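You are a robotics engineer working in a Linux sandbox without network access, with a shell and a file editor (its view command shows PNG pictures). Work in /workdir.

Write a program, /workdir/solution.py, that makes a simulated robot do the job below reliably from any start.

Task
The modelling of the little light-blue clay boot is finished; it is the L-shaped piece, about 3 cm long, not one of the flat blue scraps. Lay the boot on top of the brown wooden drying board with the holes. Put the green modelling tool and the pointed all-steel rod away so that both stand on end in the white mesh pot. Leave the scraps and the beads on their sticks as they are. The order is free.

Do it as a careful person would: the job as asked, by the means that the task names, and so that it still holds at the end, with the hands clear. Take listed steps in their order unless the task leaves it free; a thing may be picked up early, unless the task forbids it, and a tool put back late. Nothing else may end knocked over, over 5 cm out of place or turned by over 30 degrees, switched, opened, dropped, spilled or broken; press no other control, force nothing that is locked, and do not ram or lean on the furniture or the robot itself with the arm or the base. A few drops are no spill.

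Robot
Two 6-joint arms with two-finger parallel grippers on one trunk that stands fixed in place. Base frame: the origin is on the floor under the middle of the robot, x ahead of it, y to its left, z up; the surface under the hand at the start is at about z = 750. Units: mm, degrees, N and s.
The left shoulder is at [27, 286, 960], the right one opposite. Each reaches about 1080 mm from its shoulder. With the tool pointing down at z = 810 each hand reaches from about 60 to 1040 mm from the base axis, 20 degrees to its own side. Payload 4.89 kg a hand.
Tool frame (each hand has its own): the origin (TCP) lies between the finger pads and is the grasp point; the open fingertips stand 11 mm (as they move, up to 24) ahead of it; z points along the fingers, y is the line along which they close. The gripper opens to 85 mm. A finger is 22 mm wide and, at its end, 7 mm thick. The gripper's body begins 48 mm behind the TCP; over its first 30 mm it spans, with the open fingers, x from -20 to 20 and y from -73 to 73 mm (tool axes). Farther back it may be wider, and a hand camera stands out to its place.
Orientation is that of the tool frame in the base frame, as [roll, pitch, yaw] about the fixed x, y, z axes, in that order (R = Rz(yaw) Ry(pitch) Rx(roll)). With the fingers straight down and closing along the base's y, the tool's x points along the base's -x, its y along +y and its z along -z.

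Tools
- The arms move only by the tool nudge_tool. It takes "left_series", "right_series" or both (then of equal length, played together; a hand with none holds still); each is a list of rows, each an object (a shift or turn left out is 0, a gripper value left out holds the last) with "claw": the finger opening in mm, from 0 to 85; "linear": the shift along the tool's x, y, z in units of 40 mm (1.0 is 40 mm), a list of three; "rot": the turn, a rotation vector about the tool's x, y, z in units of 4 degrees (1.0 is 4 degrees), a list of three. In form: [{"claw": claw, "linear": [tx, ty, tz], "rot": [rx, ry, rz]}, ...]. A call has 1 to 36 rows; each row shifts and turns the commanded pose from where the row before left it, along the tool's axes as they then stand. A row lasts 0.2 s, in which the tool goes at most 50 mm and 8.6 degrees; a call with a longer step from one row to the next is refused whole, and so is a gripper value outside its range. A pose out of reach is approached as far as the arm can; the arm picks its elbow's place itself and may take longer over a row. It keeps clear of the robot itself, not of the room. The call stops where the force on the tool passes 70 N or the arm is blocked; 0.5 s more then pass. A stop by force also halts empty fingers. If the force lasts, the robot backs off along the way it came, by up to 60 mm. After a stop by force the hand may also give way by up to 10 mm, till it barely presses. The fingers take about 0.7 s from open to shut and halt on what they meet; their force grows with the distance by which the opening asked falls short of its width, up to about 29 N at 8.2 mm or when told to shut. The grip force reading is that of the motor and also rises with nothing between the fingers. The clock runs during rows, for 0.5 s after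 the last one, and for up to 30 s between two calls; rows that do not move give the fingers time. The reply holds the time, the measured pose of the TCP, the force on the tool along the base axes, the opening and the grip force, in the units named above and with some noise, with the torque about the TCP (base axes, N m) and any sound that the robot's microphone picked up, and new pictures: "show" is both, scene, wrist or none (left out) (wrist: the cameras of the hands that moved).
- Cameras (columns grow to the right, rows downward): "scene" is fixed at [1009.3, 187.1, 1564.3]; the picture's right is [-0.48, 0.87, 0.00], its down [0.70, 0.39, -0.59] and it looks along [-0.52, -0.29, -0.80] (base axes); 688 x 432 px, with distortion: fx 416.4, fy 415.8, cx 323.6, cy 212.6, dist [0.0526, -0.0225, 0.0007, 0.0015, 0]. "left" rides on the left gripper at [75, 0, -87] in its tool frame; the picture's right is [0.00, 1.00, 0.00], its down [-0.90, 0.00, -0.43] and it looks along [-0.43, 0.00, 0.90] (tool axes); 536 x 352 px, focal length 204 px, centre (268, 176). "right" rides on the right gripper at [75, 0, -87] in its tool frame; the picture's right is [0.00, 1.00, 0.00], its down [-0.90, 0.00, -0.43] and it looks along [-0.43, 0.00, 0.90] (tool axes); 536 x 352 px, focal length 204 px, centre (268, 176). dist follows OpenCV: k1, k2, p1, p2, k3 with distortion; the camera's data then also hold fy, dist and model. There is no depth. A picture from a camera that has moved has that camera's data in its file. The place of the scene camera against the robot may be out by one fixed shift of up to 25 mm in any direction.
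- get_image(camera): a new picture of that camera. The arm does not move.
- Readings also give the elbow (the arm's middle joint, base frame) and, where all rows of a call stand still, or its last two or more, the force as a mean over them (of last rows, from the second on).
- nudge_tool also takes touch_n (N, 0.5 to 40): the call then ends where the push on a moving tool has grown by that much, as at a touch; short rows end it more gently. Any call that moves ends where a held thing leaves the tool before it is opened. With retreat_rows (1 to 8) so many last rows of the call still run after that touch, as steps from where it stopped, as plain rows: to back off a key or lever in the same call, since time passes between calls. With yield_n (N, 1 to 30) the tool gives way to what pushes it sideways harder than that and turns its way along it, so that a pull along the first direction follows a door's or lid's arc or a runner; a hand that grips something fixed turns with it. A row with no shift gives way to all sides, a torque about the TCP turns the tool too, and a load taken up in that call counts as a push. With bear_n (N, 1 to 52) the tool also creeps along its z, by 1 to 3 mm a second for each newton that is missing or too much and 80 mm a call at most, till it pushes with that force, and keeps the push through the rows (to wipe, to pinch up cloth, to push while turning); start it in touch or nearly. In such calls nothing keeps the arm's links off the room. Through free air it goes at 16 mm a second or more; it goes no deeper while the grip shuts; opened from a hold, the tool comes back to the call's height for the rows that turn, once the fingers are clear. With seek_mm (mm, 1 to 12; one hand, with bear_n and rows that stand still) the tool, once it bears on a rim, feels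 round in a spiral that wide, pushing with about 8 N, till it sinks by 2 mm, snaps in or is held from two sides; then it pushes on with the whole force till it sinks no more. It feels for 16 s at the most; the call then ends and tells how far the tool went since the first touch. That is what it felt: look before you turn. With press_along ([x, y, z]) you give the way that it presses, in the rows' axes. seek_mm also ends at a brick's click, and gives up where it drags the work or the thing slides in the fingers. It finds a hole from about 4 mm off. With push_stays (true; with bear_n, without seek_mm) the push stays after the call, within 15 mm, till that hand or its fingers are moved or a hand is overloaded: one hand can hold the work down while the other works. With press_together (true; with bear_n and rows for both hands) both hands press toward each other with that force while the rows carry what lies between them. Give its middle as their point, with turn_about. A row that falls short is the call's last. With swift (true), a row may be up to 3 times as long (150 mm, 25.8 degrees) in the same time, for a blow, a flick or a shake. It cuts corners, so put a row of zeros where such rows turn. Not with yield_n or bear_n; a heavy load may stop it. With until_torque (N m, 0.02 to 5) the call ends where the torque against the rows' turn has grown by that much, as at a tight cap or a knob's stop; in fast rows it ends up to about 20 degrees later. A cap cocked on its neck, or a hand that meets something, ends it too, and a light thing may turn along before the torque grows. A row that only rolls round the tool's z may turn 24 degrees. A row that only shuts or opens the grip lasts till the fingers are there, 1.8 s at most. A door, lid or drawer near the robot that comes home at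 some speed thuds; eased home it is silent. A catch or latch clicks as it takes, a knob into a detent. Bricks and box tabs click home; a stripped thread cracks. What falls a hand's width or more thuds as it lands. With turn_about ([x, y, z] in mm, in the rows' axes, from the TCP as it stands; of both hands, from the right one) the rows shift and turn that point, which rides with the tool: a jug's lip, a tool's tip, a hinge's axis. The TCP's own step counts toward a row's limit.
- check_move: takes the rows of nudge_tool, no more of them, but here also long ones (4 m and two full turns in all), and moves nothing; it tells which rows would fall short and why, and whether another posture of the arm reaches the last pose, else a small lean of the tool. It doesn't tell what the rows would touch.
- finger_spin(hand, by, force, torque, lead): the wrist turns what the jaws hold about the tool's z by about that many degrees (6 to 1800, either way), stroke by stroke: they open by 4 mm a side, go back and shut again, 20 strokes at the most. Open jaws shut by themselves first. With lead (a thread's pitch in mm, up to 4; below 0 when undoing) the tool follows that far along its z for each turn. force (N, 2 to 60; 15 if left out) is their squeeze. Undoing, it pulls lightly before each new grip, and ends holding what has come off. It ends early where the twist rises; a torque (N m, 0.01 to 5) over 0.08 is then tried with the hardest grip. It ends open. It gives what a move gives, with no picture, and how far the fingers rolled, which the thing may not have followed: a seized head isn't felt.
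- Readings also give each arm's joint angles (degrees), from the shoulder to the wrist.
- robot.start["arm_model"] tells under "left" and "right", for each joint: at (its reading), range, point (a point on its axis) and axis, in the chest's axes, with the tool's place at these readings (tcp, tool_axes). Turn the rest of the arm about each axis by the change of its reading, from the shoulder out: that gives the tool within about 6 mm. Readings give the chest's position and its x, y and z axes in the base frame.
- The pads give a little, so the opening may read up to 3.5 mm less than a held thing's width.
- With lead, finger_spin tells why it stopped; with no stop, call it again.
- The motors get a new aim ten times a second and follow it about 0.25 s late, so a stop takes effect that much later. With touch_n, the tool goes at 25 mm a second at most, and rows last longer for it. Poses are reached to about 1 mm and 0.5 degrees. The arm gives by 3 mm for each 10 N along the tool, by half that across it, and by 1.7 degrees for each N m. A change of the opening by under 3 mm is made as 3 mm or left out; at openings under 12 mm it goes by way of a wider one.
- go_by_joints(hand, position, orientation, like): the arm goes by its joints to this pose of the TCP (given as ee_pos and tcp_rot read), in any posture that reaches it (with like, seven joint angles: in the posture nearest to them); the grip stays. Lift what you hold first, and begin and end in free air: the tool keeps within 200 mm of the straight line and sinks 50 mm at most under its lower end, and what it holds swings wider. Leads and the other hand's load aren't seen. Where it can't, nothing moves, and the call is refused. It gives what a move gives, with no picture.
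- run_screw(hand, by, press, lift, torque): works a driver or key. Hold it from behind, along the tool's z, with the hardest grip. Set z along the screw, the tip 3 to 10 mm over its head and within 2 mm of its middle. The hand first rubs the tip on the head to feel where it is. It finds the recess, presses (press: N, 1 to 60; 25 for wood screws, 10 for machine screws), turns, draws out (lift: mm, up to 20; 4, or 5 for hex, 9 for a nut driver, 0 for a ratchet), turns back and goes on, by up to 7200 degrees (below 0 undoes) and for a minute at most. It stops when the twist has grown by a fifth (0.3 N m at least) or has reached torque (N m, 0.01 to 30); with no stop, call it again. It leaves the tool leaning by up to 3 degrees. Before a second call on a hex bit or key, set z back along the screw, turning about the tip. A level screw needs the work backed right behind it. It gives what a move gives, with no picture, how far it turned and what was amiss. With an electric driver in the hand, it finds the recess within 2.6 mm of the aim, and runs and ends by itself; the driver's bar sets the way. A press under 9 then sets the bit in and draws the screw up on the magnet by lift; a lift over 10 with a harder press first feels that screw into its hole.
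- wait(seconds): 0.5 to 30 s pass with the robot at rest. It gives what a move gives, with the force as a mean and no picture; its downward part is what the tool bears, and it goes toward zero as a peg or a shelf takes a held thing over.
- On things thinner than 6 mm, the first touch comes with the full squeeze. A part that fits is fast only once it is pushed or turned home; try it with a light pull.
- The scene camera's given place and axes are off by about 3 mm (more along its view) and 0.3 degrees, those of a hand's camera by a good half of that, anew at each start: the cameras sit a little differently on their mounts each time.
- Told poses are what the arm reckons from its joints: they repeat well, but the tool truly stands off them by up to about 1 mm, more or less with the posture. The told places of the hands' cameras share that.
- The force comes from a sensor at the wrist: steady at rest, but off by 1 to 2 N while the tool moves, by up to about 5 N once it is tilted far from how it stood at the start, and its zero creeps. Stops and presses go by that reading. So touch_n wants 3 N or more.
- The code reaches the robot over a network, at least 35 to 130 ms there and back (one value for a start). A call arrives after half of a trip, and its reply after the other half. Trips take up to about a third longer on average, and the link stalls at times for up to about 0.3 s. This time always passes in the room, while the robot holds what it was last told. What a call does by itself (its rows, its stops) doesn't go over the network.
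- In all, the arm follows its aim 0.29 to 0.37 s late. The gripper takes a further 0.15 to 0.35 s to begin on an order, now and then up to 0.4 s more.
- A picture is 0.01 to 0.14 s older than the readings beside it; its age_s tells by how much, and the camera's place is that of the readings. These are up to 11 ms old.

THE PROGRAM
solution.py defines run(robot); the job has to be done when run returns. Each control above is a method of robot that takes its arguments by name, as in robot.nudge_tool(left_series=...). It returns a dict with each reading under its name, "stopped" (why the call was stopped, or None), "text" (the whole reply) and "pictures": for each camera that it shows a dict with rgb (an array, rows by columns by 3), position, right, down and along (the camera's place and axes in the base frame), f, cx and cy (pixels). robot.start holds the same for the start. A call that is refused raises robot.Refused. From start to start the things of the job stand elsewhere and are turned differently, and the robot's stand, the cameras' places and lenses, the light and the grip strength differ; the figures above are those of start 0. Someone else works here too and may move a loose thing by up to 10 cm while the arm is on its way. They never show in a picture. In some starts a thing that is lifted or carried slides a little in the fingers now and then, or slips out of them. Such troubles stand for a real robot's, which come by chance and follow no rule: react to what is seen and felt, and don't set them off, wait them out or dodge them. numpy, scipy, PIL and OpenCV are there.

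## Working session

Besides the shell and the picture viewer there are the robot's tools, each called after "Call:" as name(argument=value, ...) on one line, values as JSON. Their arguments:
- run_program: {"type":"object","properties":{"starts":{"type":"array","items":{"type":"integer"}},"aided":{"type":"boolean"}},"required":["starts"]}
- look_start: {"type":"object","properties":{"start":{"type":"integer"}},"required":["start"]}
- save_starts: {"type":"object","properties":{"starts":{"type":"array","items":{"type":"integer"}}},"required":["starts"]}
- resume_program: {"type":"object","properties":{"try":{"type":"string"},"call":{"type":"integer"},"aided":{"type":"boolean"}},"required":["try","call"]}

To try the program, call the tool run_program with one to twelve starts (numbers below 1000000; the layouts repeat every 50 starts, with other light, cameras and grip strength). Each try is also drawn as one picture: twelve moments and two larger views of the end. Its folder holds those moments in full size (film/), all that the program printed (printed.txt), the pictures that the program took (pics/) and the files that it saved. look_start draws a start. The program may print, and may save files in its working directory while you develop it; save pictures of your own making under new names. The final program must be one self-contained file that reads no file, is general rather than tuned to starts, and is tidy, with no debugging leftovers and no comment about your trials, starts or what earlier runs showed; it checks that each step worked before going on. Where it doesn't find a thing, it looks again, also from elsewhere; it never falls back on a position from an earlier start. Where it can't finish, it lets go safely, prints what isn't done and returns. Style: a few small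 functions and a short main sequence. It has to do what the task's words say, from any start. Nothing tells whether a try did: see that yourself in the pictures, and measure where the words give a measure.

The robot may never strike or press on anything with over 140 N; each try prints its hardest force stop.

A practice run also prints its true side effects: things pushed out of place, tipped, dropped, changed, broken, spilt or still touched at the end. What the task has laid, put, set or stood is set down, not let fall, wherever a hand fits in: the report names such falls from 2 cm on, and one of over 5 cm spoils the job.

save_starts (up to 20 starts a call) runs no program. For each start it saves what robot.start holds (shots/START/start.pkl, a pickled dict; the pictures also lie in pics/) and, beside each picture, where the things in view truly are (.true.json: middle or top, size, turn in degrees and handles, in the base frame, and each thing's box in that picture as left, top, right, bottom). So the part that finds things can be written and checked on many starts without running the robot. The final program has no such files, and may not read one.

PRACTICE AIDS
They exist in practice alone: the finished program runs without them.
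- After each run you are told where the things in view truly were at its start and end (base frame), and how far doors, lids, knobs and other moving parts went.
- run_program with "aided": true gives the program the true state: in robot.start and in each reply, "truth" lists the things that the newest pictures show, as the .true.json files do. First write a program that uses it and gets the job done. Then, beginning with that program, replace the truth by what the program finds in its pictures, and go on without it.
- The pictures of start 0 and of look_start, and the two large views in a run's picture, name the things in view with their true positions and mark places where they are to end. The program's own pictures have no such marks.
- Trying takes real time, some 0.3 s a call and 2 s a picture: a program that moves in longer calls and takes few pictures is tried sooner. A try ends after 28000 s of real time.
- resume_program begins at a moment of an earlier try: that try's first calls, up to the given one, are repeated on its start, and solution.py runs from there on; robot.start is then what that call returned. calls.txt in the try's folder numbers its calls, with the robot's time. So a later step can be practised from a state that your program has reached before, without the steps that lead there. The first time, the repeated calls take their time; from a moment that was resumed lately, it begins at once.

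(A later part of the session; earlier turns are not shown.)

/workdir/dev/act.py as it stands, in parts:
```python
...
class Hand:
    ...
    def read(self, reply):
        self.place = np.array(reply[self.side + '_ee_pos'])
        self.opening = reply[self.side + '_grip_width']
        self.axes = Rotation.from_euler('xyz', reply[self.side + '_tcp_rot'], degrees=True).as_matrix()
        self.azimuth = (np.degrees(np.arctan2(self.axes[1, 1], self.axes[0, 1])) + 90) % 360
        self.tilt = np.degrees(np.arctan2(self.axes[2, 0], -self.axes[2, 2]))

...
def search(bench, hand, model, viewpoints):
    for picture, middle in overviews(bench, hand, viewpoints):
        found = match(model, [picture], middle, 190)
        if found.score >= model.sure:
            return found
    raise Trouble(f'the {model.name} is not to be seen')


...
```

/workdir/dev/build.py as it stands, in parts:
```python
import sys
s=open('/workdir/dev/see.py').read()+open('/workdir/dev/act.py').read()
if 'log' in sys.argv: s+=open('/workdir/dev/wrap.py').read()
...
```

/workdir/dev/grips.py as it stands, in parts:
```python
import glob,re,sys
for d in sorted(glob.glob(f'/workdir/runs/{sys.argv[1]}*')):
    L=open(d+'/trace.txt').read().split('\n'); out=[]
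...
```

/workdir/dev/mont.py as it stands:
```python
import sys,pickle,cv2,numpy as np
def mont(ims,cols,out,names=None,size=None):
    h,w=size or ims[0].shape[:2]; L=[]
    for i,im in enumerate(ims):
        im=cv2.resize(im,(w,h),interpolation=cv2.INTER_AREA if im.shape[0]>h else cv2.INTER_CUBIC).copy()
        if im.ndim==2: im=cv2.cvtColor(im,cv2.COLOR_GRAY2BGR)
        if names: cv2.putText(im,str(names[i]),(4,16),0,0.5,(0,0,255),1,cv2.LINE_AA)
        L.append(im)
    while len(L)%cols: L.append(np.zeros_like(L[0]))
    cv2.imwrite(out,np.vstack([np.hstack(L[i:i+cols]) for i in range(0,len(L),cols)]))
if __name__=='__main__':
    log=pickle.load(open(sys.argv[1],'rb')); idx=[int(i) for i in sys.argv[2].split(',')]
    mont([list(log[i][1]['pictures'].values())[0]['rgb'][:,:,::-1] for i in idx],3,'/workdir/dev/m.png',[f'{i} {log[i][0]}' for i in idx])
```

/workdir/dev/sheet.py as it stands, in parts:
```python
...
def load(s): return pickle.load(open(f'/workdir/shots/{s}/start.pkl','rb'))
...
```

```bash
cd /workdir && sed -n 1,110p runs/017_start11/trace.txt | grep -v prepare_pinch | cut -c1-210
```

```text
     truth creased clay boot [653. -28. 758.] None None
     truth wooden drying board [768. 106. 765.] -108.0 0
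     truth green modelling tool [583. -78. 756.] 37.0 0
     truth pot [ 367. -312.  754.] -15.0 None
     truth steel detail rod [ 644. -120.  756.] 36.0 1
1 survey/park l t 1.7 n5  [ 499.6  160.  1007. ] [180.   0. 180.] F [-0.5, 0.3, -0.1] w 85.1 g 0.1  
2 survey/park l t 4.5 n10  [ 399.5  479.  1049.7] [-180.    0. -180.] F [-0.8, 0.0, -0.7] w 85.1 g 0.1  
3 survey r t 6.2 n4  [ 399.9 -329.9 1049.9] [ 180.  -12. -180.] F [0.9, -0.3, -0.5] w 85.1 g 0.1  
4 survey picture 0
5 survey/park r t 8.0 n5  [ 399.4 -479.7 1050. ] [-180.   -0. -180.] F [0.1, 0.3, -0.5] w 85.1 g 0.1  
6 survey l t 10.4 n8  [ 400.4  199.9 1048.4] [ 180.  -12. -180.] F [0.1, -0.7, 0.2] w 85.1 g 0.0  
7 survey picture 1
   MATCH survey mat 0.63 [666. -48.] 0 
   MATCH survey pot 0.55 [ 368.  -313.5] err [ 1.  -1.5] true_yaw -15.0 z 754.0
8 lay_boot/find_board l t 13.2 n8  [616.2  82.7 950.9] [-180.    5. -180.] F [-0.8, 0.8, 0.1] w 85.1 g 0.1  
9 lay_boot/find_board l t 14.1 claw 85 [616.2  82.7 950.7] [-180.    5. -180.] F [-1.3, 1.0, 0.3] w 85.1 g 0.1  
10 lay_boot/find_board picture 2
   MATCH find_board board 0.82 [762. 110.] 72 err [-6.  4.] true_yaw -108.0 z 765.0
11 lay_boot/pick_boot/search l t 16.6 n5  [596.3 -78.2 950.1] [ 180.    5. -180.] F [-0.4, 0.2, 0.2] w 85.1 g 0.0  
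12 lay_boot/pick_boot/search l t 17.5 claw 85 [596.4 -78.1 950. ] [-180.    5. -180.] F [-0.3, 0.2, -0.1] w 85.1 g 0.1  
13 lay_boot/pick_boot/search picture 3
   MATCH search boot 0.77 [649.9 -19.9] 36 err [-3.1  8.1] true_yaw None z 758.0
40 lay_boot/pick_boot/shaft_grasp l t 61.1 n9  [640.8 -36.3 950.1] [180.   0. 126.] F [-0.7, -0.2, 0.3] w 22.4 g 0.1  
41 lay_boot/pick_boot/shaft_grasp l t 62.6 n4  [641.2 -35.8 815.4] [-180.   -0.  126.] F [-0.5, -0.1, 0.1] w 22.4 g 0.0  
42 lay_boot/pick_boot/shaft_grasp l t 63.6 n1  [661.9 -35.5 814.8] [180.  -0. 126.] F [-0.3, 0.0, 0.3] w 22.4 g 0.1  
43 lay_boot/pick_boot/shaft_grasp picture 4
   MATCH shaft_grasp boot 0.82 [654.1 -20.6] 34 err [1.1 7.4] true_yaw None z 758.0
44 lay_boot/pick_boot/shaft_grasp l t 68.5 n14  [666.   -8.2 814.8] [-180.    0. -144.] F [0.1, -0.1, -1.0] w 22.4 g 0.1  
45 lay_boot/pick_boot/shaft_grasp picture 5
   MATCH shaft_grasp boot 0.84 [648.5 -20.6] 34 err [-4.5  7.4] true_yaw None z 758.0
46 lay_boot/pick_boot l t 70.7 n1  [663.1 -15.9 792.7] [-180.    0. -146.] F [-0.7, 0.4, 0.1] w 22.4 g 0.2  
47 lay_boot/pick_boot l t 72.3 n4  [663.4 -14.  778.6] [-180.    0. -146.] F [-0.7, 0.4, -0.9] w 22.4 g 0.0  
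48 lay_boot/pick_boot l t 73.9 claw 8.5 [663.8 -13.8 778.6] [-180.   -0. -146.] F [-0.9, -0.2, 0.2] w 8.4 g 0.0 STOP stopped in row 1 (left hand): the held thing left the tool; the commanded pose is now the mea
49 lay_boot/pick_boot l t 75.7 n5  [663.  -15.3 815.6] [-180.   -0. -146.] F [0.2, 0.0, -0.1] w 8.4 g 0.1  
50 lay_boot/pick_boot/check_boot_held picture 6
51 lay_boot/pick_boot/check_boot_held l t 77.2 claw 22 [663.1 -15.3 815.7] [-180.   -0. -146.] F [0.4, 0.0, -0.3] w 21.6 g 0.0  
  TROUBLE ('the boot is not in the fingers',)
52 boot_is_laid/find_board l t 78.2 n1  [641.  -15.5 815.7] [-180.   -0. -146.] F [0.4, -0.1, 0.0] w 21.6 g 0.2  
53 boot_is_laid/find_board l t 79.7 n4  [641.  -15.6 950. ] [-180.   -0. -146.] F [-0.3, -0.1, -0.3] w 21.6 g 0.1  
54 boot_is_laid/find_board l t 81.7 n6  [616.2  82.5 950.1] [ 180.    5. -180.] F [-0.6, 0.0, 0.4] w 21.6 g 0.0  
55 boot_is_laid/find_board l t 83.4 claw 85 [616.4  82.4 950.1] [ 180.    5. -180.] F [-0.5, -0.2, -0.2] w 85.1 g 0.0  
56 boot_is_laid/find_board picture 7
   MATCH find_board board 0.82 [764. 110.] 72 err [-4.  4.] true_yaw -108.0 z 765.0
   MATCH boot_is_laid boot 0.52 [848.7  39.3] 66 err [195.7  67.3] true_yaw None z 759.0
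57 lay_boot/find_board l t 86.9 claw 85 [616.4  82.4 950.1] [ 180.    5. -180.] F [-0.6, -0.2, 0.1] w 85.1 g 0.2  
58 lay_boot/find_board picture 8
   MATCH find_board board 0.82 [764. 110.] 72 err [-4.  4.] true_yaw -108.0 z 765.0
59 lay_boot/pick_boot/search l t 89.4 n5  [595.1 -78.3 950.1] [-180.    5.  180.] F [-0.6, 1.0, 0.2] w 85.1 g 0.0  
60 lay_boot/pick_boot/search l t 90.3 claw 85 [595.1 -78.1 950. ] [-180.    5.  180.] F [-0.3, 0.9, 0.0] w 85.1 g 0.0  
61 lay_boot/pick_boot/search picture 9
   MATCH search boot 0.52 [649.9 -21.3] 48 err [-3.1  6.7] true_yaw None z 759.0
62 lay_boot/pick_boot/search l t 97.2 n5  [615.7  81.9 950.6] [ 180.    5. -180.] F [-0.4, 0.2, 0.1] w 85.1 g 0.1  
63 lay_boot/pick_boot/search l t 98.2 claw 85 [615.8  81.9 950.6] [ 180.    5. -180.] F [-0.5, -0.1, 0.0] w 85.1 g 0.0  
64 lay_boot/pick_boot/search picture 10
   MATCH search boot 0.62 [652.4 -17.4] 30 err [-0.6 10.6] true_yaw None z 759.0
69 lay_boot/pick_boot/shaft_grasp l t 113.1 n10  [641.2 -35.  949.7] [-180.   -0.  120.] F [0.2, -0.2, 0.3] w 22.0 g 0.1  
70 lay_boot/pick_boot/shaft_grasp l t 114.7 n4  [641.3 -34.3 815.3] [-180.   -0.  120.] F [-0.4, 0.2, -0.2] w 22.0 g 0.1  
71 lay_boot/pick_boot/shaft_grasp l t 115.6 n1  [662.3 -34.9 815.2] [-180.    0.  120.] F [-0.6, 0.7, -0.3] w 22.0 g 0.1  
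72 lay_boot/pick_boot/shaft_grasp picture 11
   MATCH shaft_grasp boot 0.62 [655.2 -21.6] 42 err [2.2 6.4] true_yaw None z 759.0
73 lay_boot/pick_boot/shaft_grasp l t 120.5 n14  [669.4  -7.4 815. ] [-180.    0. -150.] F [0.0, -0.2, 0.2] w 22.0 g 0.0  
74 lay_boot/pick_boot/shaft_grasp picture 12
   MATCH shaft_grasp boot 0.57 [648.9 -21.6] 46 err [-4.1  6.4] true_yaw None z 759.0
   MATCH confirm boot 0.42 [646.1 -23.7] 31.5 err [-6.9  4.3] true_yaw None z 759.0
  TROUBLE ('the boot is no longer where it was seen',)
75 boot_is_laid/find_board l t 122.7 n1  [641.   -8.  814.7] [ 180.    0. -150.] F [-0.6, 0.0, 0.3] w 22.0 g 0.1  
76 boot_is_laid/find_board l t 124.3 n4  [640.9  -6.2 950.3] [-180.    0. -150.] F [-0.5, -0.5, -0.7] w 22.0 g 0.1  
77 boot_is_laid/find_board l t 126.0 n5  [616.9  81.7 949.9] [-180.    5.  180.] F [-0.4, 0.2, -0.2] w 22.0 g 0.1  
78 boot_is_laid/find_board l t 127.8 claw 85 [617.   81.5 949.8] [-180.    5.  180.] F [-0.5, 0.0, 0.4] w 85.1 g 0.0  
79 boot_is_laid/find_board picture 13
   MATCH find_board board 0.81 [762. 110.] 72 err [-6.  4.] true_yaw -108.0 z 765.0
   MATCH boot_is_laid boot 0.50 [846.7  40.7] 60 err [193.7  68.7] true_yaw None z 759.0
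80 lay_boot/find_board l t 131.2 claw 85 [617.   81.5 949.8] [-180.    5.  180.] F [-0.4, 0.3, 0.1] w 85.1 g 0.0  
81 lay_boot/find_board picture 14
   MATCH find_board board 0.81 [762. 110.] 72 err [-6.  4.] true_yaw -108.0 z 765.0
82 lay_boot/pick_boot/search l t 133.7 n5  [595.3 -77.8 950.4] [180.   5. 180.] F [0.0, 0.4, -0.2] w 85.1 g 0.1  
83 lay_boot/pick_boot/search l t 134.6 claw 85 [595.4 -77.8 950.3] [-180.    5.  180.] F [-0.2, 0.6, 0.1] w 85.1 g 0.0  
84 lay_boot/pick_boot/search picture 15
   MATCH search boot 0.55 [649.9 -20.6] 48 err [-3.1  7.4] true_yaw None z 759.0
85 lay_boot/pick_boot/search l t 141.4 n5  [616.2  82.7 950.4] [-180.    5.  180.] F [-0.4, 0.2, 0.0] w 85.1 g 0.1  
```

```bash
cd /workdir && cat dev/crop.py; sed -n 48,50p runs/017_start11/trace.txt | cut -c1-50; grep -h "claw 8.5" runs/017_start11/trace.txt | tail -2; grep -h "pick_boot l" runs/017_start{1,2,7,9,13}/trace.txt | grep claw | cut -c1-260; python dev/crop.py box=170,90,370,300 cols=4 017/11:4,5,6,11,12 017/6:4,5,6
```

```text
import sys,pickle,cv2,numpy as np
sys.path.insert(0,'/workdir/dev')
from mont import mont
ims=[];names=[]
box=(198,130,338,250); cols=5
for a in sys.argv[1:]:
    if a.startswith('box='): box=eval(a[4:]); continue
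    if a.startswith('cols='): cols=int(a[5:]); continue
    r,idx=a.split(':'); log=pickle.load(open(f'/workdir/runs/{r.replace("/","_start")}/log.pkl','rb'))
    for i in map(int,idx.split(',')):
        im=list(log[i][1]['pictures'].values())[0]['rgb'][box[1]:box[3],box[0]:box[2],::-1]; ims.append(im); names.append(f'{r} {i} {log[i][0].split("/")[-1]}')
w=1500//cols
mont(ims,cols,'/workdir/dev/m.png',names,(w*(box[3]-box[1])//(box[2]-box[0]),w))
39 lay_boot/pick_boot/prepare_pinch l t 58.5 claw 
40 lay_boot/pick_boot/shaft_grasp l t 61.1 n9  [64
41 lay_boot/pick_boot/shaft_grasp l t 62.6 n4  [64
38 lay_boot/pick_boot/prepare_pinch l t 57.1 claw 8.5 [596.3 -78.1 950.1] [-180.    5. -180.] F [-0.3, 0.1, 0.0] w 9.7 g 0.2  
48 lay_boot/pick_boot l t 73.9 claw 8.5 [663.8 -13.8 778.6] [-180.   -0. -146.] F [-0.9, -0.2, 0.2] w 8.4 g 0.0 STOP stopped in row 1 (left hand): the held thing left the tool; the commanded pose is now the measured one 
49 lay_boot/pick_boot l t 77.1 claw 8.5 [663.2 -65.  778. ] [ 180.    0. -146.] F [0.1, 0.1, 0.2] w 8.4 g 0.1  
53 lay_boot/pick_boot l t 78.4 claw 8.5 [612.3 -15.7 778.3] [ 180.   -0. -148.] F [0.0, 0.3, 0.5] w 8.4 g 0.3  
53 lay_boot/pick_boot l t 78.4 claw 8.5 [614.4 -17.1 779.2] [-180.    0. -150.] F [0.3, -0.4, 0.3] w 8.9 g 0.4  
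69 lay_boot/pick_boot l t 99.6 claw 8.5 [664.   34.1 779.1] [-180.    0. -146.] F [0.7, -0.1, -0.1] w 8.4 g 0.6  
57 lay_boot/pick_boot l t 87.0 claw 8.5 [662.8  34.8 778.3] [ 180.    0. -146.] F [0.3, -0.3, 0.3] w 8.8 g 0.2  
```

View /workdir/dev/m.png

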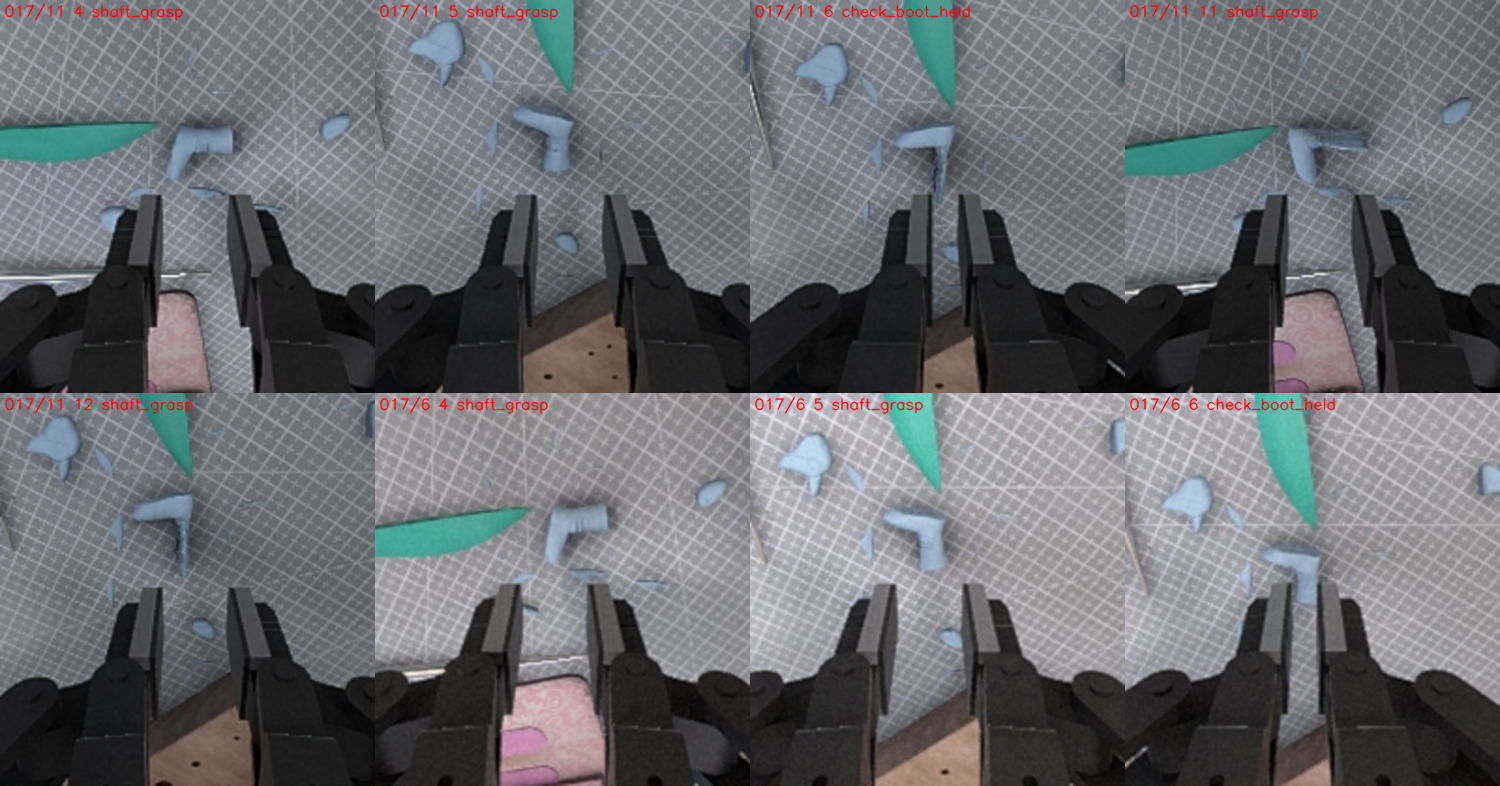

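```bash
cd /workdir; cat > dev/bootpics.py <<'E'
import sys,pickle,glob,cv2,numpy as np
sys.path.insert(0,'/workdir/dev')
from mont import mont
exec(open('/workdir/dev/see.py').read())
ims=[];names=[]
for d in sorted(glob.glob(f'/workdir/runs/{sys.argv[1]}*')):
    log=pickle.load(open(d+'/log.pkl','rb'))
    held=[e for t,e in log if 'check_boot_held' in t]
    for e in held[:1]+held[-1:]:
        im=list(e['pictures'].values())[0]['rgb'][160:250,223:313,::-1]; ims.append(im); names.append(d.split('/')[-1].replace('_start','/'))
mont(ims,6,'/workdir/dev/m.png',names,(250,250))
E
python dev/bootpics.py 017
```

```text
(no output)
```

View /workdir/dev/m.png

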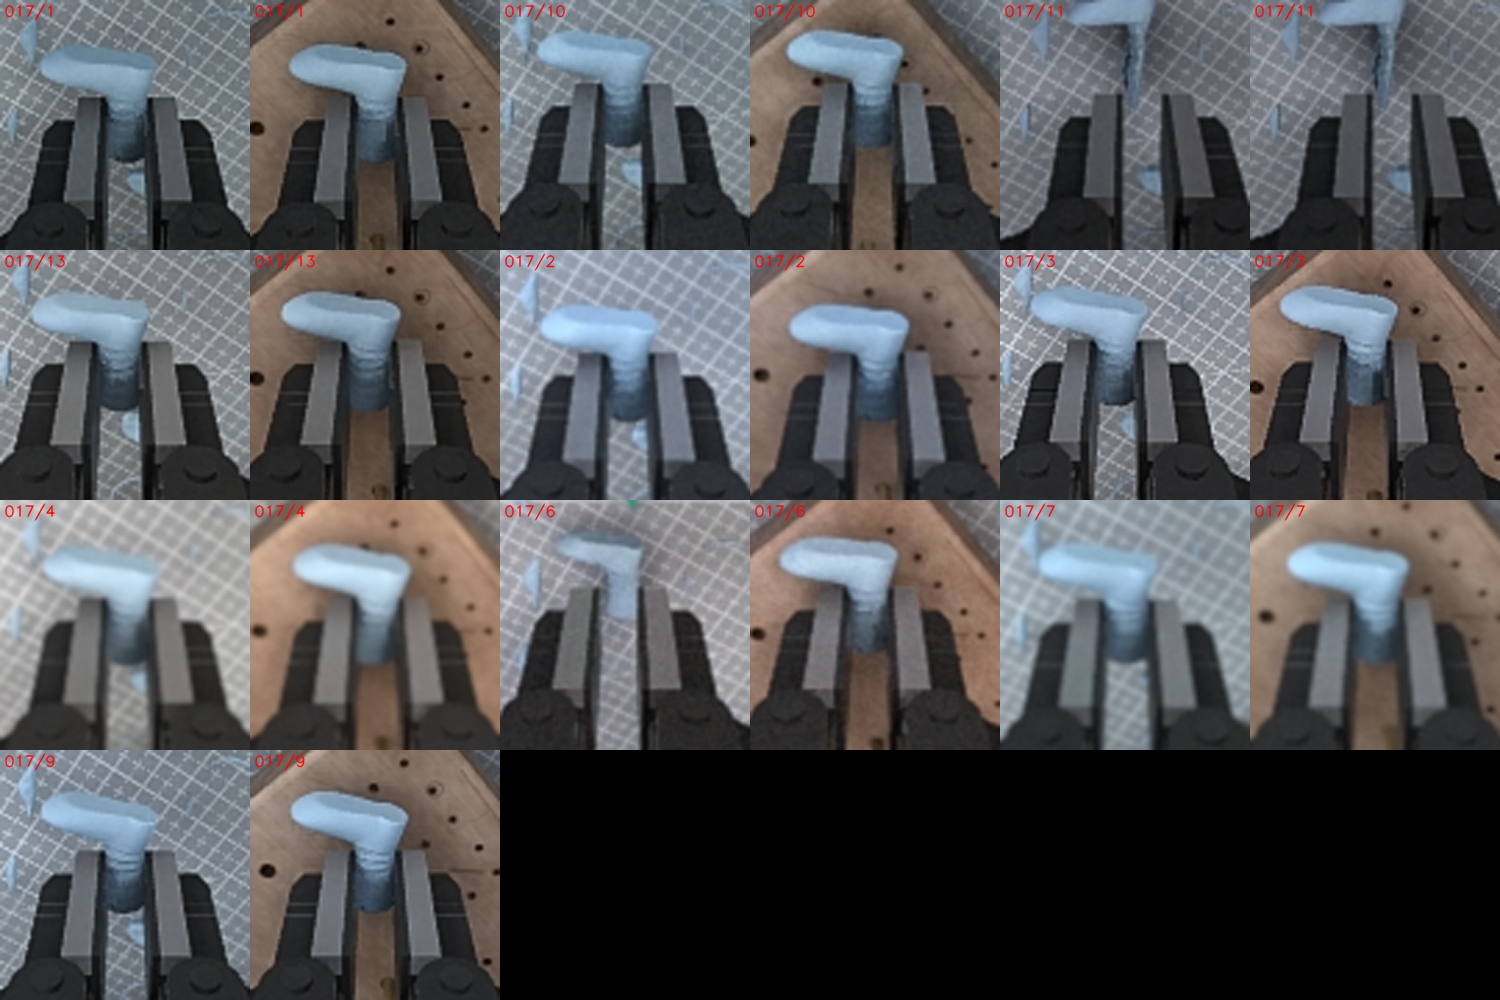

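```bash
cd /workdir && ls runs | tr '\n' ' '; echo; for r in 014 015 016; do python dev/summ.py $r | grep -E "==|pinch|grasp|\*\*.*boot" | cut -c1-160; done; grep -l "left the tool" runs/*/trace.txt; grep -h "pick_boot.*STOP" runs/*/trace.txt | cut -c1-200; python dev/bootpics.py '01[456]'
```

```text
003_start0 004_start0 005_start0 006_start0 007_start1 007_start12 007_start15 007_start2 007_start24 007_start8 008_start1 009_start8 010_start2 010_start8 011_start2 012_start2 012_start8 013_start8 014_start0 014_start5 015_start12 015_start15 015_start17 015_start26 015_start29 015_start8 016_start15 016_start26 016_start29 016_start8 017_start1 017_start10 017_start11 017_start13 017_start2 017_start3 017_start4 017_start6 017_start7 017_start9 
== 014_start0
  pinch | 8.0 8.0 8.0 8.0 8.0 8.0 7.6 7.6 9.7 | 8.0
  grasp along 14.3 lat 4.9 z 778.5
== 014_start5
  pinch | 7.9 7.9 7.9 8.5 | 7.9 7.9 7.9 8.5
  grasp along 15.9 lat 3.4 z 778.6
== 015_start12
  pinch | 8.1 8.1 7.5 7.5 9.1 8.3 8.3 9.1 8.3 8.8 | 8.1 8.1 7.5 7.5 9.1 8.3 8.3 9.1 8.1 8.3
  grasp along 17.9 lat 3.7 z 779.2
== 015_start15
  pinch | 7.9 7.9 7.9 7.9 8.4 | 7.9 7.9 7.9 7.9 8.4 | 7.9 7.9 7.9 7.9 8.4 | 7.9 7.9 7.9 7.9 8.4 | 7.9 7.9 7.9 7.9 8.4 | 7.9 7.9 7.9 7.9 8.4 | 7.9 7.9 7.9 7.9 8.
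  grasp along 18.2 lat 4.0 z 779.0
   **('the boot is not in the fingers',)
   **('the boot is not in the fingers',)
   **('the boot is not in the fingers',)
   **('the boot is not in the fingers',)
== 015_start17
  pinch | 8.2 8.2 8.2 8.2 8.5 | 8.2 8.2 8.2 8.2 8.5
  grasp along 14.6 lat 4.9 z 778.3
== 015_start26
  pinch | 7.9 7.9 7.9 7.9 7.9 7.9 7.9 7.7 9.7 8.8 | 7.9 7.9 7.9 7.9 7.9 7.9 7.9 7.7 7.7 9.2
  grasp along 16.1 lat 5.6 z 779.5
== 015_start29
  pinch | 8.0 8.0 8.0 8.0 8.0 8.0 8.3 8.8 | 8.0 8.0 8.0 8.0 8.0 8.0 8.3 8.8 | 8.0 8.0 8.0 8.0 8.0 8.0 8.3 8.8 | 8.0 8.0 8.0 8.0 8.0 8.0 8.3 8.8 | 8.0 8.0 8.0 8.
  grasp along 18.6 lat 7.3 z 778.5
   **('the boot is not in the fingers',)
   **('the boot is not in the fingers',)
   **('the boot is not in the fingers',)
== 015_start8
  pinch | 7.9 7.9 7.9 7.7 9.6 8.9 | 7.9 7.9 7.9 7.7 9.6 8.9
  grasp along 16.9 lat 5.7 z 778.6
== 016_start15
  pinch | 7.9 7.9 7.9 7.9 8.4 | 7.9 7.9 7.9 7.9 8.4
  grasp along 18.1 lat 5.4 z 779.2
== 016_start26
  pinch | 7.9 7.9 7.9 7.9 7.9 7.9 7.7 7.7 9.2 8.8 | 7.9 7.9 7.9 7.9 7.9 7.9 7.7 7.7 9.2 8.8
  grasp along 15.5 lat 5.0 z 779.0
== 016_start29
  pinch | 8.0 8.0 8.0 8.0 8.0 8.0 8.3 | 8.0 8.0 8.0 8.0 8.0 8.0 8.3
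  grasp along 15.4 lat 4.3 z 778.9
== 016_start8
  pinch | 7.9 7.9 7.9 7.7 9.6 8.9 | 7.9 7.9 7.9 7.7 9.6 8.9
  grasp along 16.0 lat 5.6 z 778.6
runs/007_start12/trace.txt
runs/007_start15/trace.txt
runs/008_start1/trace.txt
runs/015_start15/trace.txt
runs/015_start8/trace.txt
runs/016_start15/trace.txt
runs/016_start8/trace.txt
runs/017_start10/trace.txt
runs/017_start11/trace.txt
48 lay_boot/pick_boot l t 73.9 claw 8.5 [663.8 -13.8 778.6] [-180.   -0. -146.] F [-0.9, -0.2, 0.2] w 8.4 g 0.0 STOP stopped in row 1 (left hand): the held thing left the tool; the commanded pose is n
```

View /workdir/dev/m.png

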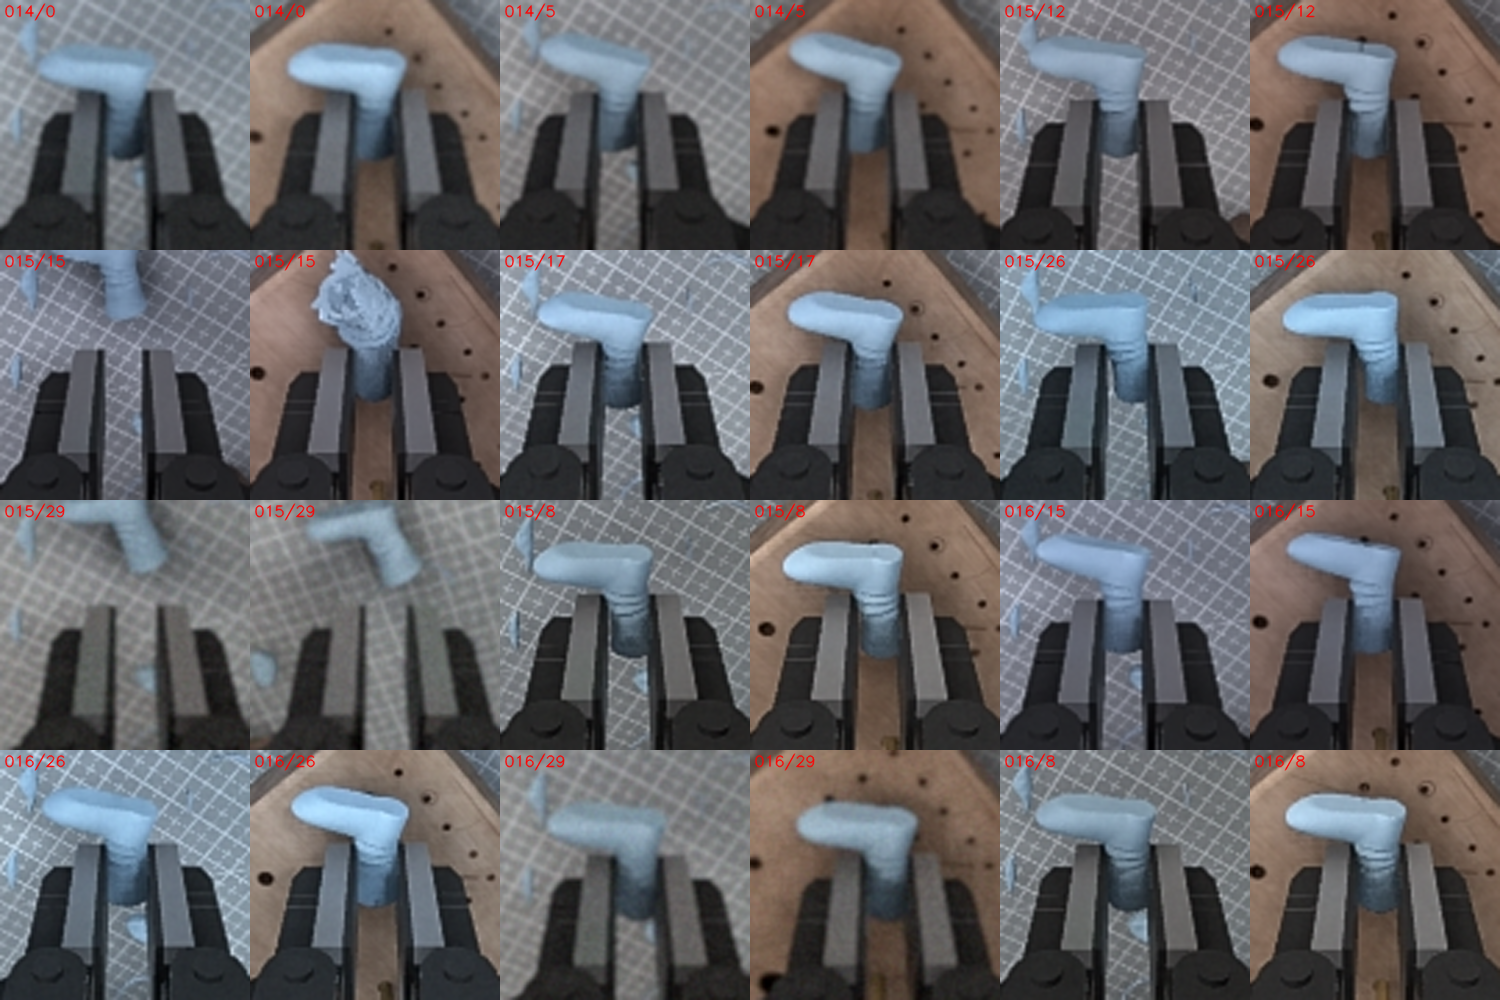

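```bash
cd /workdir && cat > dev/pairs.py <<'E'
import glob,re,sys,collections
rows=collections.defaultdict(list)
for f in sorted(glob.glob(f'/workdir/runs/{sys.argv[1]}*/trace.txt')):
    prev=None; out=[]
    for l in open(f):
        m=re.search(r' l t \S+ (claw (\S+)|n\d+).* w (\S+) g (\S+)',l)
        if not m: continue
        if m.group(2)=='8.5' and prev is not None:
            real='prepare_pinch' not in l
            out.append(f'{prev}>{m.group(3)}'+('*' if real else ''))
        prev=m.group(3)
    c=[]
    for o in out:
        if o not in c: c.append(o)
    print(f.split('/')[-2][:3]+'/'+f.split('/')[-2][9:],' '.join(c))
E
python dev/pairs.py '01[4-7]'
```

```text
014/0 22.0>8.0 22.0>7.6 21.6>7.6 21.6>9.7 22.0>8.0*
014/5 22.0>7.9 22.0>8.5 22.0>8.5*
015/12 22.1>8.1 22.1>7.5 21.6>7.5 22.4>9.1 22.1>8.3 22.4>8.3 22.4>8.8 22.1>8.3*
015/15 22.1>7.9 22.1>8.4 22.1>8.4*
015/17 22.1>8.2 22.1>8.5 22.1>8.5*
015/26 22.0>7.9 22.0>7.7 21.6>9.7 22.4>8.8 21.6>7.7 22.4>9.2*
015/29 22.1>8.0 22.1>8.3 22.4>8.8 22.4>8.8*
015/8 22.1>7.9 21.6>7.7 21.6>9.6 22.3>8.9 22.3>8.9*
016/15 22.1>7.9 22.1>8.4 22.1>8.4*
016/26 22.0>7.9 22.0>7.7 21.6>7.7 21.6>9.2 22.4>8.8 22.4>8.8*
016/29 22.1>8.0 22.1>8.3 22.1>8.3*
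016/8 22.1>7.9 21.6>7.7 21.6>9.6 22.3>8.9 22.3>8.9*
017/1 21.9>8.1 21.9>7.6 21.6>7.6 22.4>9.2 21.9>8.4 21.9>8.4*
017/10 21.9>8.0 21.9>8.3 21.9>8.3*
017/11 22.0>7.9 21.6>7.7 21.6>9.7 22.4>8.8 22.4>8.4*
017/13 22.0>8.0 22.0>7.6 21.6>7.6 21.6>9.2 22.4>8.8 21.6>9.7 22.4>8.8*
017/2 22.0>8.1 22.0>8.4 22.0>8.4*
017/3 22.0>8.0 22.0>8.4 22.0>8.4*
017/4 22.0>7.9 22.0>8.3 22.0>8.3*
017/6 22.0>8.1 22.0>8.4 22.0>8.1*
017/7 22.1>7.9 22.1>7.6 21.4>7.6 21.4>9.2 22.4>8.9 22.4>8.9*
017/9 22.0>8.0 22.0>7.6 21.6>7.6 22.4>9.2 22.0>8.4 22.0>8.4*
```

```bash
cd /workdir && for r in 009_start8 010_start2 011_start2 012_start2 013_start8; do echo == $r; head -c 1500 runs/$r/printed.txt; done
```

```text
== 009_start8
== 010_start2
== 011_start2
== 012_start2
== 013_start8
```

```bash
cd /workdir && ls dev; for r in 008_start1 009_start8 010_start2 011_start2 012_start2 013_start8; do echo == $r; ls runs/$r | tr '\n' ' '; echo; [ -f runs/$r/trace.txt ] && head -c 2500 runs/$r/trace.txt | cut -c1-400; done 2>&1 | head -120
```

```text
act.py
bootpics.py
build.py
crop.py
data.py
ev1.py
ev10.py
ev2.py
ev3.py
ev4.py
ev5.py
ev6.py
ev7.py
ev8.py
ev9.py
geo.py
grips.py
kin.py
lib0.py
m.png
mont.py
pairs.py
scene0.png
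scene1.png
scene2.png
scene3.png
scene4.png
see.py
sheet.py
stats.py
summ.py
v1.py
w.png
wrap.py
z.png
== 008_start1
calls.txt film film.png log.pkl pics printed.txt solution.py trace.txt 
     truth creased clay boot [653. -78. 758.] None None
     truth wooden drying board [768.  56. 765.] -108.0 0
     truth green modelling tool [ 583. -128.  756.] 37.0 0
     truth steel detail rod [ 644. -170.  756.] 36.0 1
back right t 1.9 p [ 399.8 -526.5  984.8] err [-0.2 -0.1 -0.5] F [0.1, -0.2, -0.1] w 85.3 g 0.1  
back left t 4.1 p [399.9  56.1 979.3] err [-0.1  0.3 -0.1] F [-0.5, 0.2, -0.3] w 85.3 g 0.1  
 right t 5.5 p [ 400.4 -479.9 1050.2] err [0.4 0.1 0.2] F [0.2, -0.6, -0.3] w 85.3 g 0.1  
 left t 8.1 p [ 582.6 -128.3  899.6] err [-0.4 -0.3 -0.4] F [-0.5, -0.5, -0.1] w 31.6 g 0.1  
 left t 10.2 p [ 582.6 -127.7  777.5] err [-0.4  0.3 -0.5] F [-0.7, 0.3, 0.4] w 31.6 g 0.2  
     truth green modelling tool [ 587. -134.  756.] 35.0 0
grip left t 16.0 p [ 583.3 -128.   782.5] err None F [-1.0, 0.5, 8.3] w 0.0 g 10.0  
 left t 17.0 p [ 582.4 -127.2  785.6] err [-0.6  0.8 -4.4] F [-0.8, 0.0, -0.3] w 0.0 g 16.4 stopped in row 1 (left hand): the held thing left the tool; the commanded pose is now the measured one 
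 left t 18.1 p [ 563.3 -152.7  789.4] err [ 0.3  0.3 -0.6] F [0.3, 0.1, 0.1] w 0.0 g 15.8  
 left t 19.1 p [ 563.1 -153.   781.9] err [0.1 0.  2.9] F [-1.0, 1.0, 4.9] w 0.0 g 16.4  
     truth green modelling tool [ 581. -125.  756.] 35.0 0
grip left t 20.9 p [ 563.  -152.9  782.1] err None F [-0.4, 0.2, 0.7] w 32.1 g 0.4  
 left t 22.2 p [ 582.8 -128.3  812.7] err [-0.2 -0.3 -2.3] F [-0.2, 0.0, -0.7] w 32.1 g 0.0  
near left t 26.0 p [652.7 -77.8 800.2] err [-0.3  0.2  0.2] F [-0.3, -0.3, 0.4] w 50.0 g 0.2  
   boot fit (np.float32(0.8321337), array([651.8, -73.6, 758. ]), 34) {'name': 'creased clay boot', 'centre': [653.0, -78.0, 758.0], 'corners': [[657.0, -92.0, 760.0], [659.0, -67.0, 761.0], [645.0, -71.0, 760.0], [653.0, -91.0, 759.0]], 'top_z': 764.0}
over left t 28.1 p [658.3 -73.9 795.3] err [-0.4 -0.3  0.3] F [0.0, 0.6, -0.2] w 35.9 g 0.1  
down left t 29.4 p [659.5 -73.8 779.1] err [ 0.8 -0.2  0.1] F [-0.7, 0.8, 0.5] w 35.9 g 0.1  
grip left t 30.8 p [659.5 -73.9 779.1] err None F [-0.5, 1.2, 0.7] w 24.8 g 0.1  
up left t 32.1 p [658.8 -73.5 786.5] err [ 0.1  0.1 -0.5] F [-0.7, 0.1, 0.1] w 24.8 g 0.1  
     truth creased clay boot [651. -50. 759.] None None
 left t 33.2 p [658.6 -43.5 787.2] err [-0.1  0.1  0.2] F [-0.7, 0.3, -0.3] w 24.8 g 0.1  
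     truth creased clay boot [647. -50. 758.] None None
 left t 34.2 p [658.9 -73.7 787. ] err [ 0.2 -0.1  0. ] F [-0.3, 0.2, -0.1] w 24.8 g 0.1  
 left t 35.5 p [658.9 -73.9 779.6] err
== 009_start8
calls.txt film film.png grip.txt log.pkl pics printed.txt solution.py trace.txt 
     truth creased clay boot [653. -78. 758.] None None
     truth wooden drying board [768.  56. 765.] -108.0 0
     truth green modelling tool [ 583. -128.  756.] 37.0 0
     truth pot [ 473. -247.  754.] -90.0 None
     truth steel detail rod [ 644. -170.  756.] 36.0 1
back right t 2.5 p [ 400.2 -377.4 1046.1] err [ 0.2 -0.1 -0.3] F [-0.1, 0.0, -0.1] w 85.2 g 0.1  
back left t 4.5 p [ 400.   126.2 1054.6] err [ 0.  -0.4 -0.7] F [0.4, -0.1, 0.1] w 85.2 g 0.2  
== 010_start2
calls.txt film film.png grip.txt log.pkl pics printed.txt solution.py trace.txt 
back right t 2.1 p [ 399.4 -334.8 1060.5] err [-0.6  0.  -0.4] F [0.7, 0.0, -0.2] w 85.3 g 0.1  
back left t 3.6 p [ 399.6  214.4 1015.8] err [-0.4 -0.1 -0.7] F [0.5, 0.1, 0.3] w 85.3 g 0.0  
== 011_start2
calls.txt film film.png grip.txt log.pkl pics printed.txt solution.py trace.txt 
back right t 2.1 p [ 399.4 -334.8 1060.5] err [-0.6  0.  -0.4] F [0.7, 0.0, -0.2] w 85.3 g 0.1  
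back left t 3.6 p [ 399.6  214.4 1015.8] err [-0.4 -0.1 -0.7] F [0.5, 0.1, 0.3] w 85.3 g 0.0  
 left t 15.4 p [ 399.9  214.  1026.3] err [ 0.3 -0.3  0.4] F [-0.3, -0.4, 0.1] w 18.0 g 0.1  
 left t 20.4 p [ 399.7  214.2 1016.5] err [-0.2  0.2  0.2] F [-0.2, -0.4, 0.4] w 18.0 g 0.1  
 left t 33.0 p [ 399.8  214.1 1026.3] err [ 0.1 -0.1 -0.3] F [0.0, -0.7, -0.3] w 18.8 g 0.0  
 left t 37.7 p [ 399.7  213.9 1016.4] err [-0.1 -0.2  0.1] F [-0.2, -0.6, 0.4] w 18.8 g 0.1  
 left t 50.7 p [ 399.7  214.  1026.6] err [0.  0.1 0.2] F [0.2, -0.2, -0.2] w 18.8 g 0.1  
 left t 55.6 p [ 399.8  214.1 1016.2] err [ 0.1  0.1 -0.3] F [-0.2, -0.6, 0.5] w 18.8 g 0.0  
 left t 68.5 p [ 399.7  214.  1026.6] err [-0.1 -0.1  0.4] F [0.0, 0.2, 0.1] w 20.0 g 0.1  
 left t 73.5 p [ 399.7  213.9 1016.3] err [ 0.  -0.1 -0.2] F [0.2, -0.2, 0.7] w 20.0 g 0.1  
 left t 86.0 p [ 399.4  214.1 1026.4] err [-0.2  0.2  0.1] F [-0.2, 0.1, -0.1] w 20.0 g 0.0  
 left t 90.9 p [ 399.3  214.  1016.5] err [ 0.  -0.1  0.2] F [0.3, -0.3, 0.4] w 20.0 g 0.1  
 left t 103.2 p [ 399.5  213.9 1026. ] err [ 0.2 -0.1 -0.5] F [-0.2, -0.2, -0.2] w 20.9 g 0.1  
 left t 108.2 p [ 399.5  213.7 1016.9] err [ 0.  -0.1  0.8] F [0.3, -0.2, 0.4] w 20.9 g 0.1  
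 left t 121.5 p [ 400.1  214.5 1026.7] err [ 0.6  0.8 -0.2] F [-0.2, -0.1, 0.0] w 20.9 g 0.1  
 left t 126.2 p [ 400.1  214.5 1016.1] err [ 0.   0.  -0.6] F [-0.2, -0.2, 0.5] w 20.9 g 0.0  
 left t 138.8 p [ 400.2  214.6 1026.4] err [0.2 0.1 0.2] F [0.2, -0.3, -0.5] w 22.0 g 0.0  
 left t 143.7 p [ 400.   214.4 1016.3] err [-0.2 -0.2  0. ] F [0.1, -0.4, 0.2] w 22.0 g 0.0  
 left t 156.9 p [ 400.   214.4 1026.3] err [0. 0. 0.] F [0.2, 0.2, 0.4] w 22.0 g 0.0  
 left t 161.9 p [ 399.7  214.3 1016.4] err [-0.3 -0.1  0.2] F [-0.1, -0.2, 0.2] w 22.0 g 0.0  
 left t 174.6 p [ 399.6  214.5 1026.8] err [0.  0.2 0.4] F [-0.4, 0.1, -0.2] w 22.9 g 0.1  
 left t 179.6 p [ 399.7  214.5 1016.3] err [ 0.1  0.  -0.4] F [-0.2, 0.2, 0.8] w 22.9 g 0.0  
 left t 192.4 p [ 399.4  214.3 1026.1] err [-0.3 -0.2 -0.3] F [0.1, 0.1, -0.8] w 22.9 g 0.1  
 left t 197.4 p [ 399.6  214.5 1016.6] err [0.  0.3 0.4] F [-0.1, -0.4, 0.0] w 22.9 g 0.1  
 left t 210.0 p [ 399.4  214.3 1026.2] err [-0.2 -0.2 -0.5] F [0.5, 0.7, 0.0] w 24.1 g 0.1  
 left t 215.2 p [ 399.8  214.3 1016.1] err [ 0.3  0.1 -0.4] F [0.4, 0.2, 0.1] w 24.1 g 0.1  
 left t 228.0 p [ 399.6  214.2 1026.5] err [-0.3 -0.1  0.4] F [0.2, -
== 012_start2
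calls.txt film film.png grip.txt log.pkl pics printed.txt solution.py trace.txt 
back right t 2.1 p [ 399.4 -334.8 1060.5] err [-0.6  0.  -0.4] F [0.7, 0.0, -0.2] w 85.3 g 0.1  
back left t 3.6 p [ 399.6  214.4 1015.8] err [-0.4 -0.1 -0.7] F [0.5, 0.1, 0.3] w 85.3 g 0.0  
== 013_start8
calls.txt film film.png log.pkl pics printed.txt solution.py trace.txt 
     truth creased clay boot [653. -78. 758.] None None
     truth wooden drying board [768.  56. 765.] -108.0 0
     truth green modelling tool [ 583. -128.  756.] 37.0 0
     truth pot [ 473. -247.  754.] -90.0 None
     truth steel detail rod [ 644. -170.  756.] 36.0 1
back right t 2.5 p [ 399.7 -377.3 1046. ] err [-0.3  0.  -0.4] F [0.0, 0.4, 0.0] w 85.2 g 0.1  
back left t 4.5 p [ 399.7  126.3 1055. ] err [-0.3 -0.3 -0.3] F [0.2, -0.2, 0.2] w 85.2 g 0.1  
 right t 5.8 p [ 400.6 -480.7 1050.5] err [ 0.6 -0.7  0.5] F [-0.2, 0.6, 0.1] w 85.2 g 0.1  
overview left t 8.3 p [615.3  31.  949.5] err [ 0.3  0.  -0.5] F [-0.2, 0.1, 0.4] w 85.2 g 0.1  
near left t 10.4 p [639.4 -78.4 814.9] err [-0.6 -0.4 -0.1] F [0.2, 0.1, 0.2] w 60.5 g 0.1  
near left t 11.3 p [661.8 -72.9 810.1] err [0.1 0.1 0.1] F [-0.3, -0.2, 0.2] w 60.5 g 0.1  
   boot fit (np.float32(0.7469356), array([651., -72., 758.]), 32) {'name': 'creased clay boot', 'centre': [653.0, -78.0, 758.0], 'corners': [[657.0, -92.0, 760.0], [659.0, -67.0, 761.0], [645.0, -71.0, 760.0], [653.0, -91.0, 759.0]], 'top_z': 764.0}
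over left t 13.9 p [673.  -58.4 789.6] err [-0.  -0.2 -0.4] F [-0.1, -0.1, 0.3] w 40.3 g 0.1  
   boot fit (np.float32(0.7691483), array([650.6, -72.8, 758. ]), 34) {'name': 'creased clay boot', 'centre': [653.0, -78.0, 758.0], 'corners': [[657.0, -92.0, 760.0], [659.0, -67.0, 761.0], [645.0, -71.0, 760.0], [653.0, -91.0, 759.0]], 'top_z': 764.0}
grip left t 16.2 p [673.  -58.4 789.7] err None F [-0.1, 0.0, 0.2] w 0.0 g 24.0  
grip left t 17.7 p [673.  -58.4 789.7] err None F [-0.1, 0.0, 0.2] w 22.1 g 0.0  
down left t 18.9 p [663.4 -64.5 790.1] err [ 0.4 -0.1  0.1] F [0.3, 0.2, 0.1] w 22.1 g 0.1  
down left t 20.0 p [662.4 -64.3 778.2] err [-0.6  0.1 -0.3] F [0.1, -0.2, 0.4] w 22.1 g 0.0  
grip left t 21.4 p [662.4 -64.3 778.2] err None F [-0.1, -0.2, 0.5] w 7.9 g 0.0  
     truth creased clay boot [653. -77. 770.] None None
up left t 22.6 p [663.2 -64.5 790.4] err [ 0.2 -0.1  0.4] F [0.2, 0.2, -0.1] w 7.9 g 0.0  
     truth creased clay boot [623. -77. 770.] None None
up left t 24.0 p [633.5 -64.3 790.2] err [0.5 0.1 0.2] F [0.3, 0.1, 0.3] w 7.9 g 0.3  
     truth creased clay boot [652. -77. 770.] None None
up left t 25.1 p [662.8 -64.1 789.6] err [-0.2  0.3 -0.4] F [-0.2, 0.1, 0.5] w 7.9 g 0.5  
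     truth creased clay boot [652. -77. 759.] None None
down left t 35.1 p [662.8 -64.  779.2] err [-0.2  0.4  0.2] F [0.1, -0.3, 0.6] w 7.9 g 0.6  
grip left t 36.5 p [662.8 -64.1 779.2] er
```

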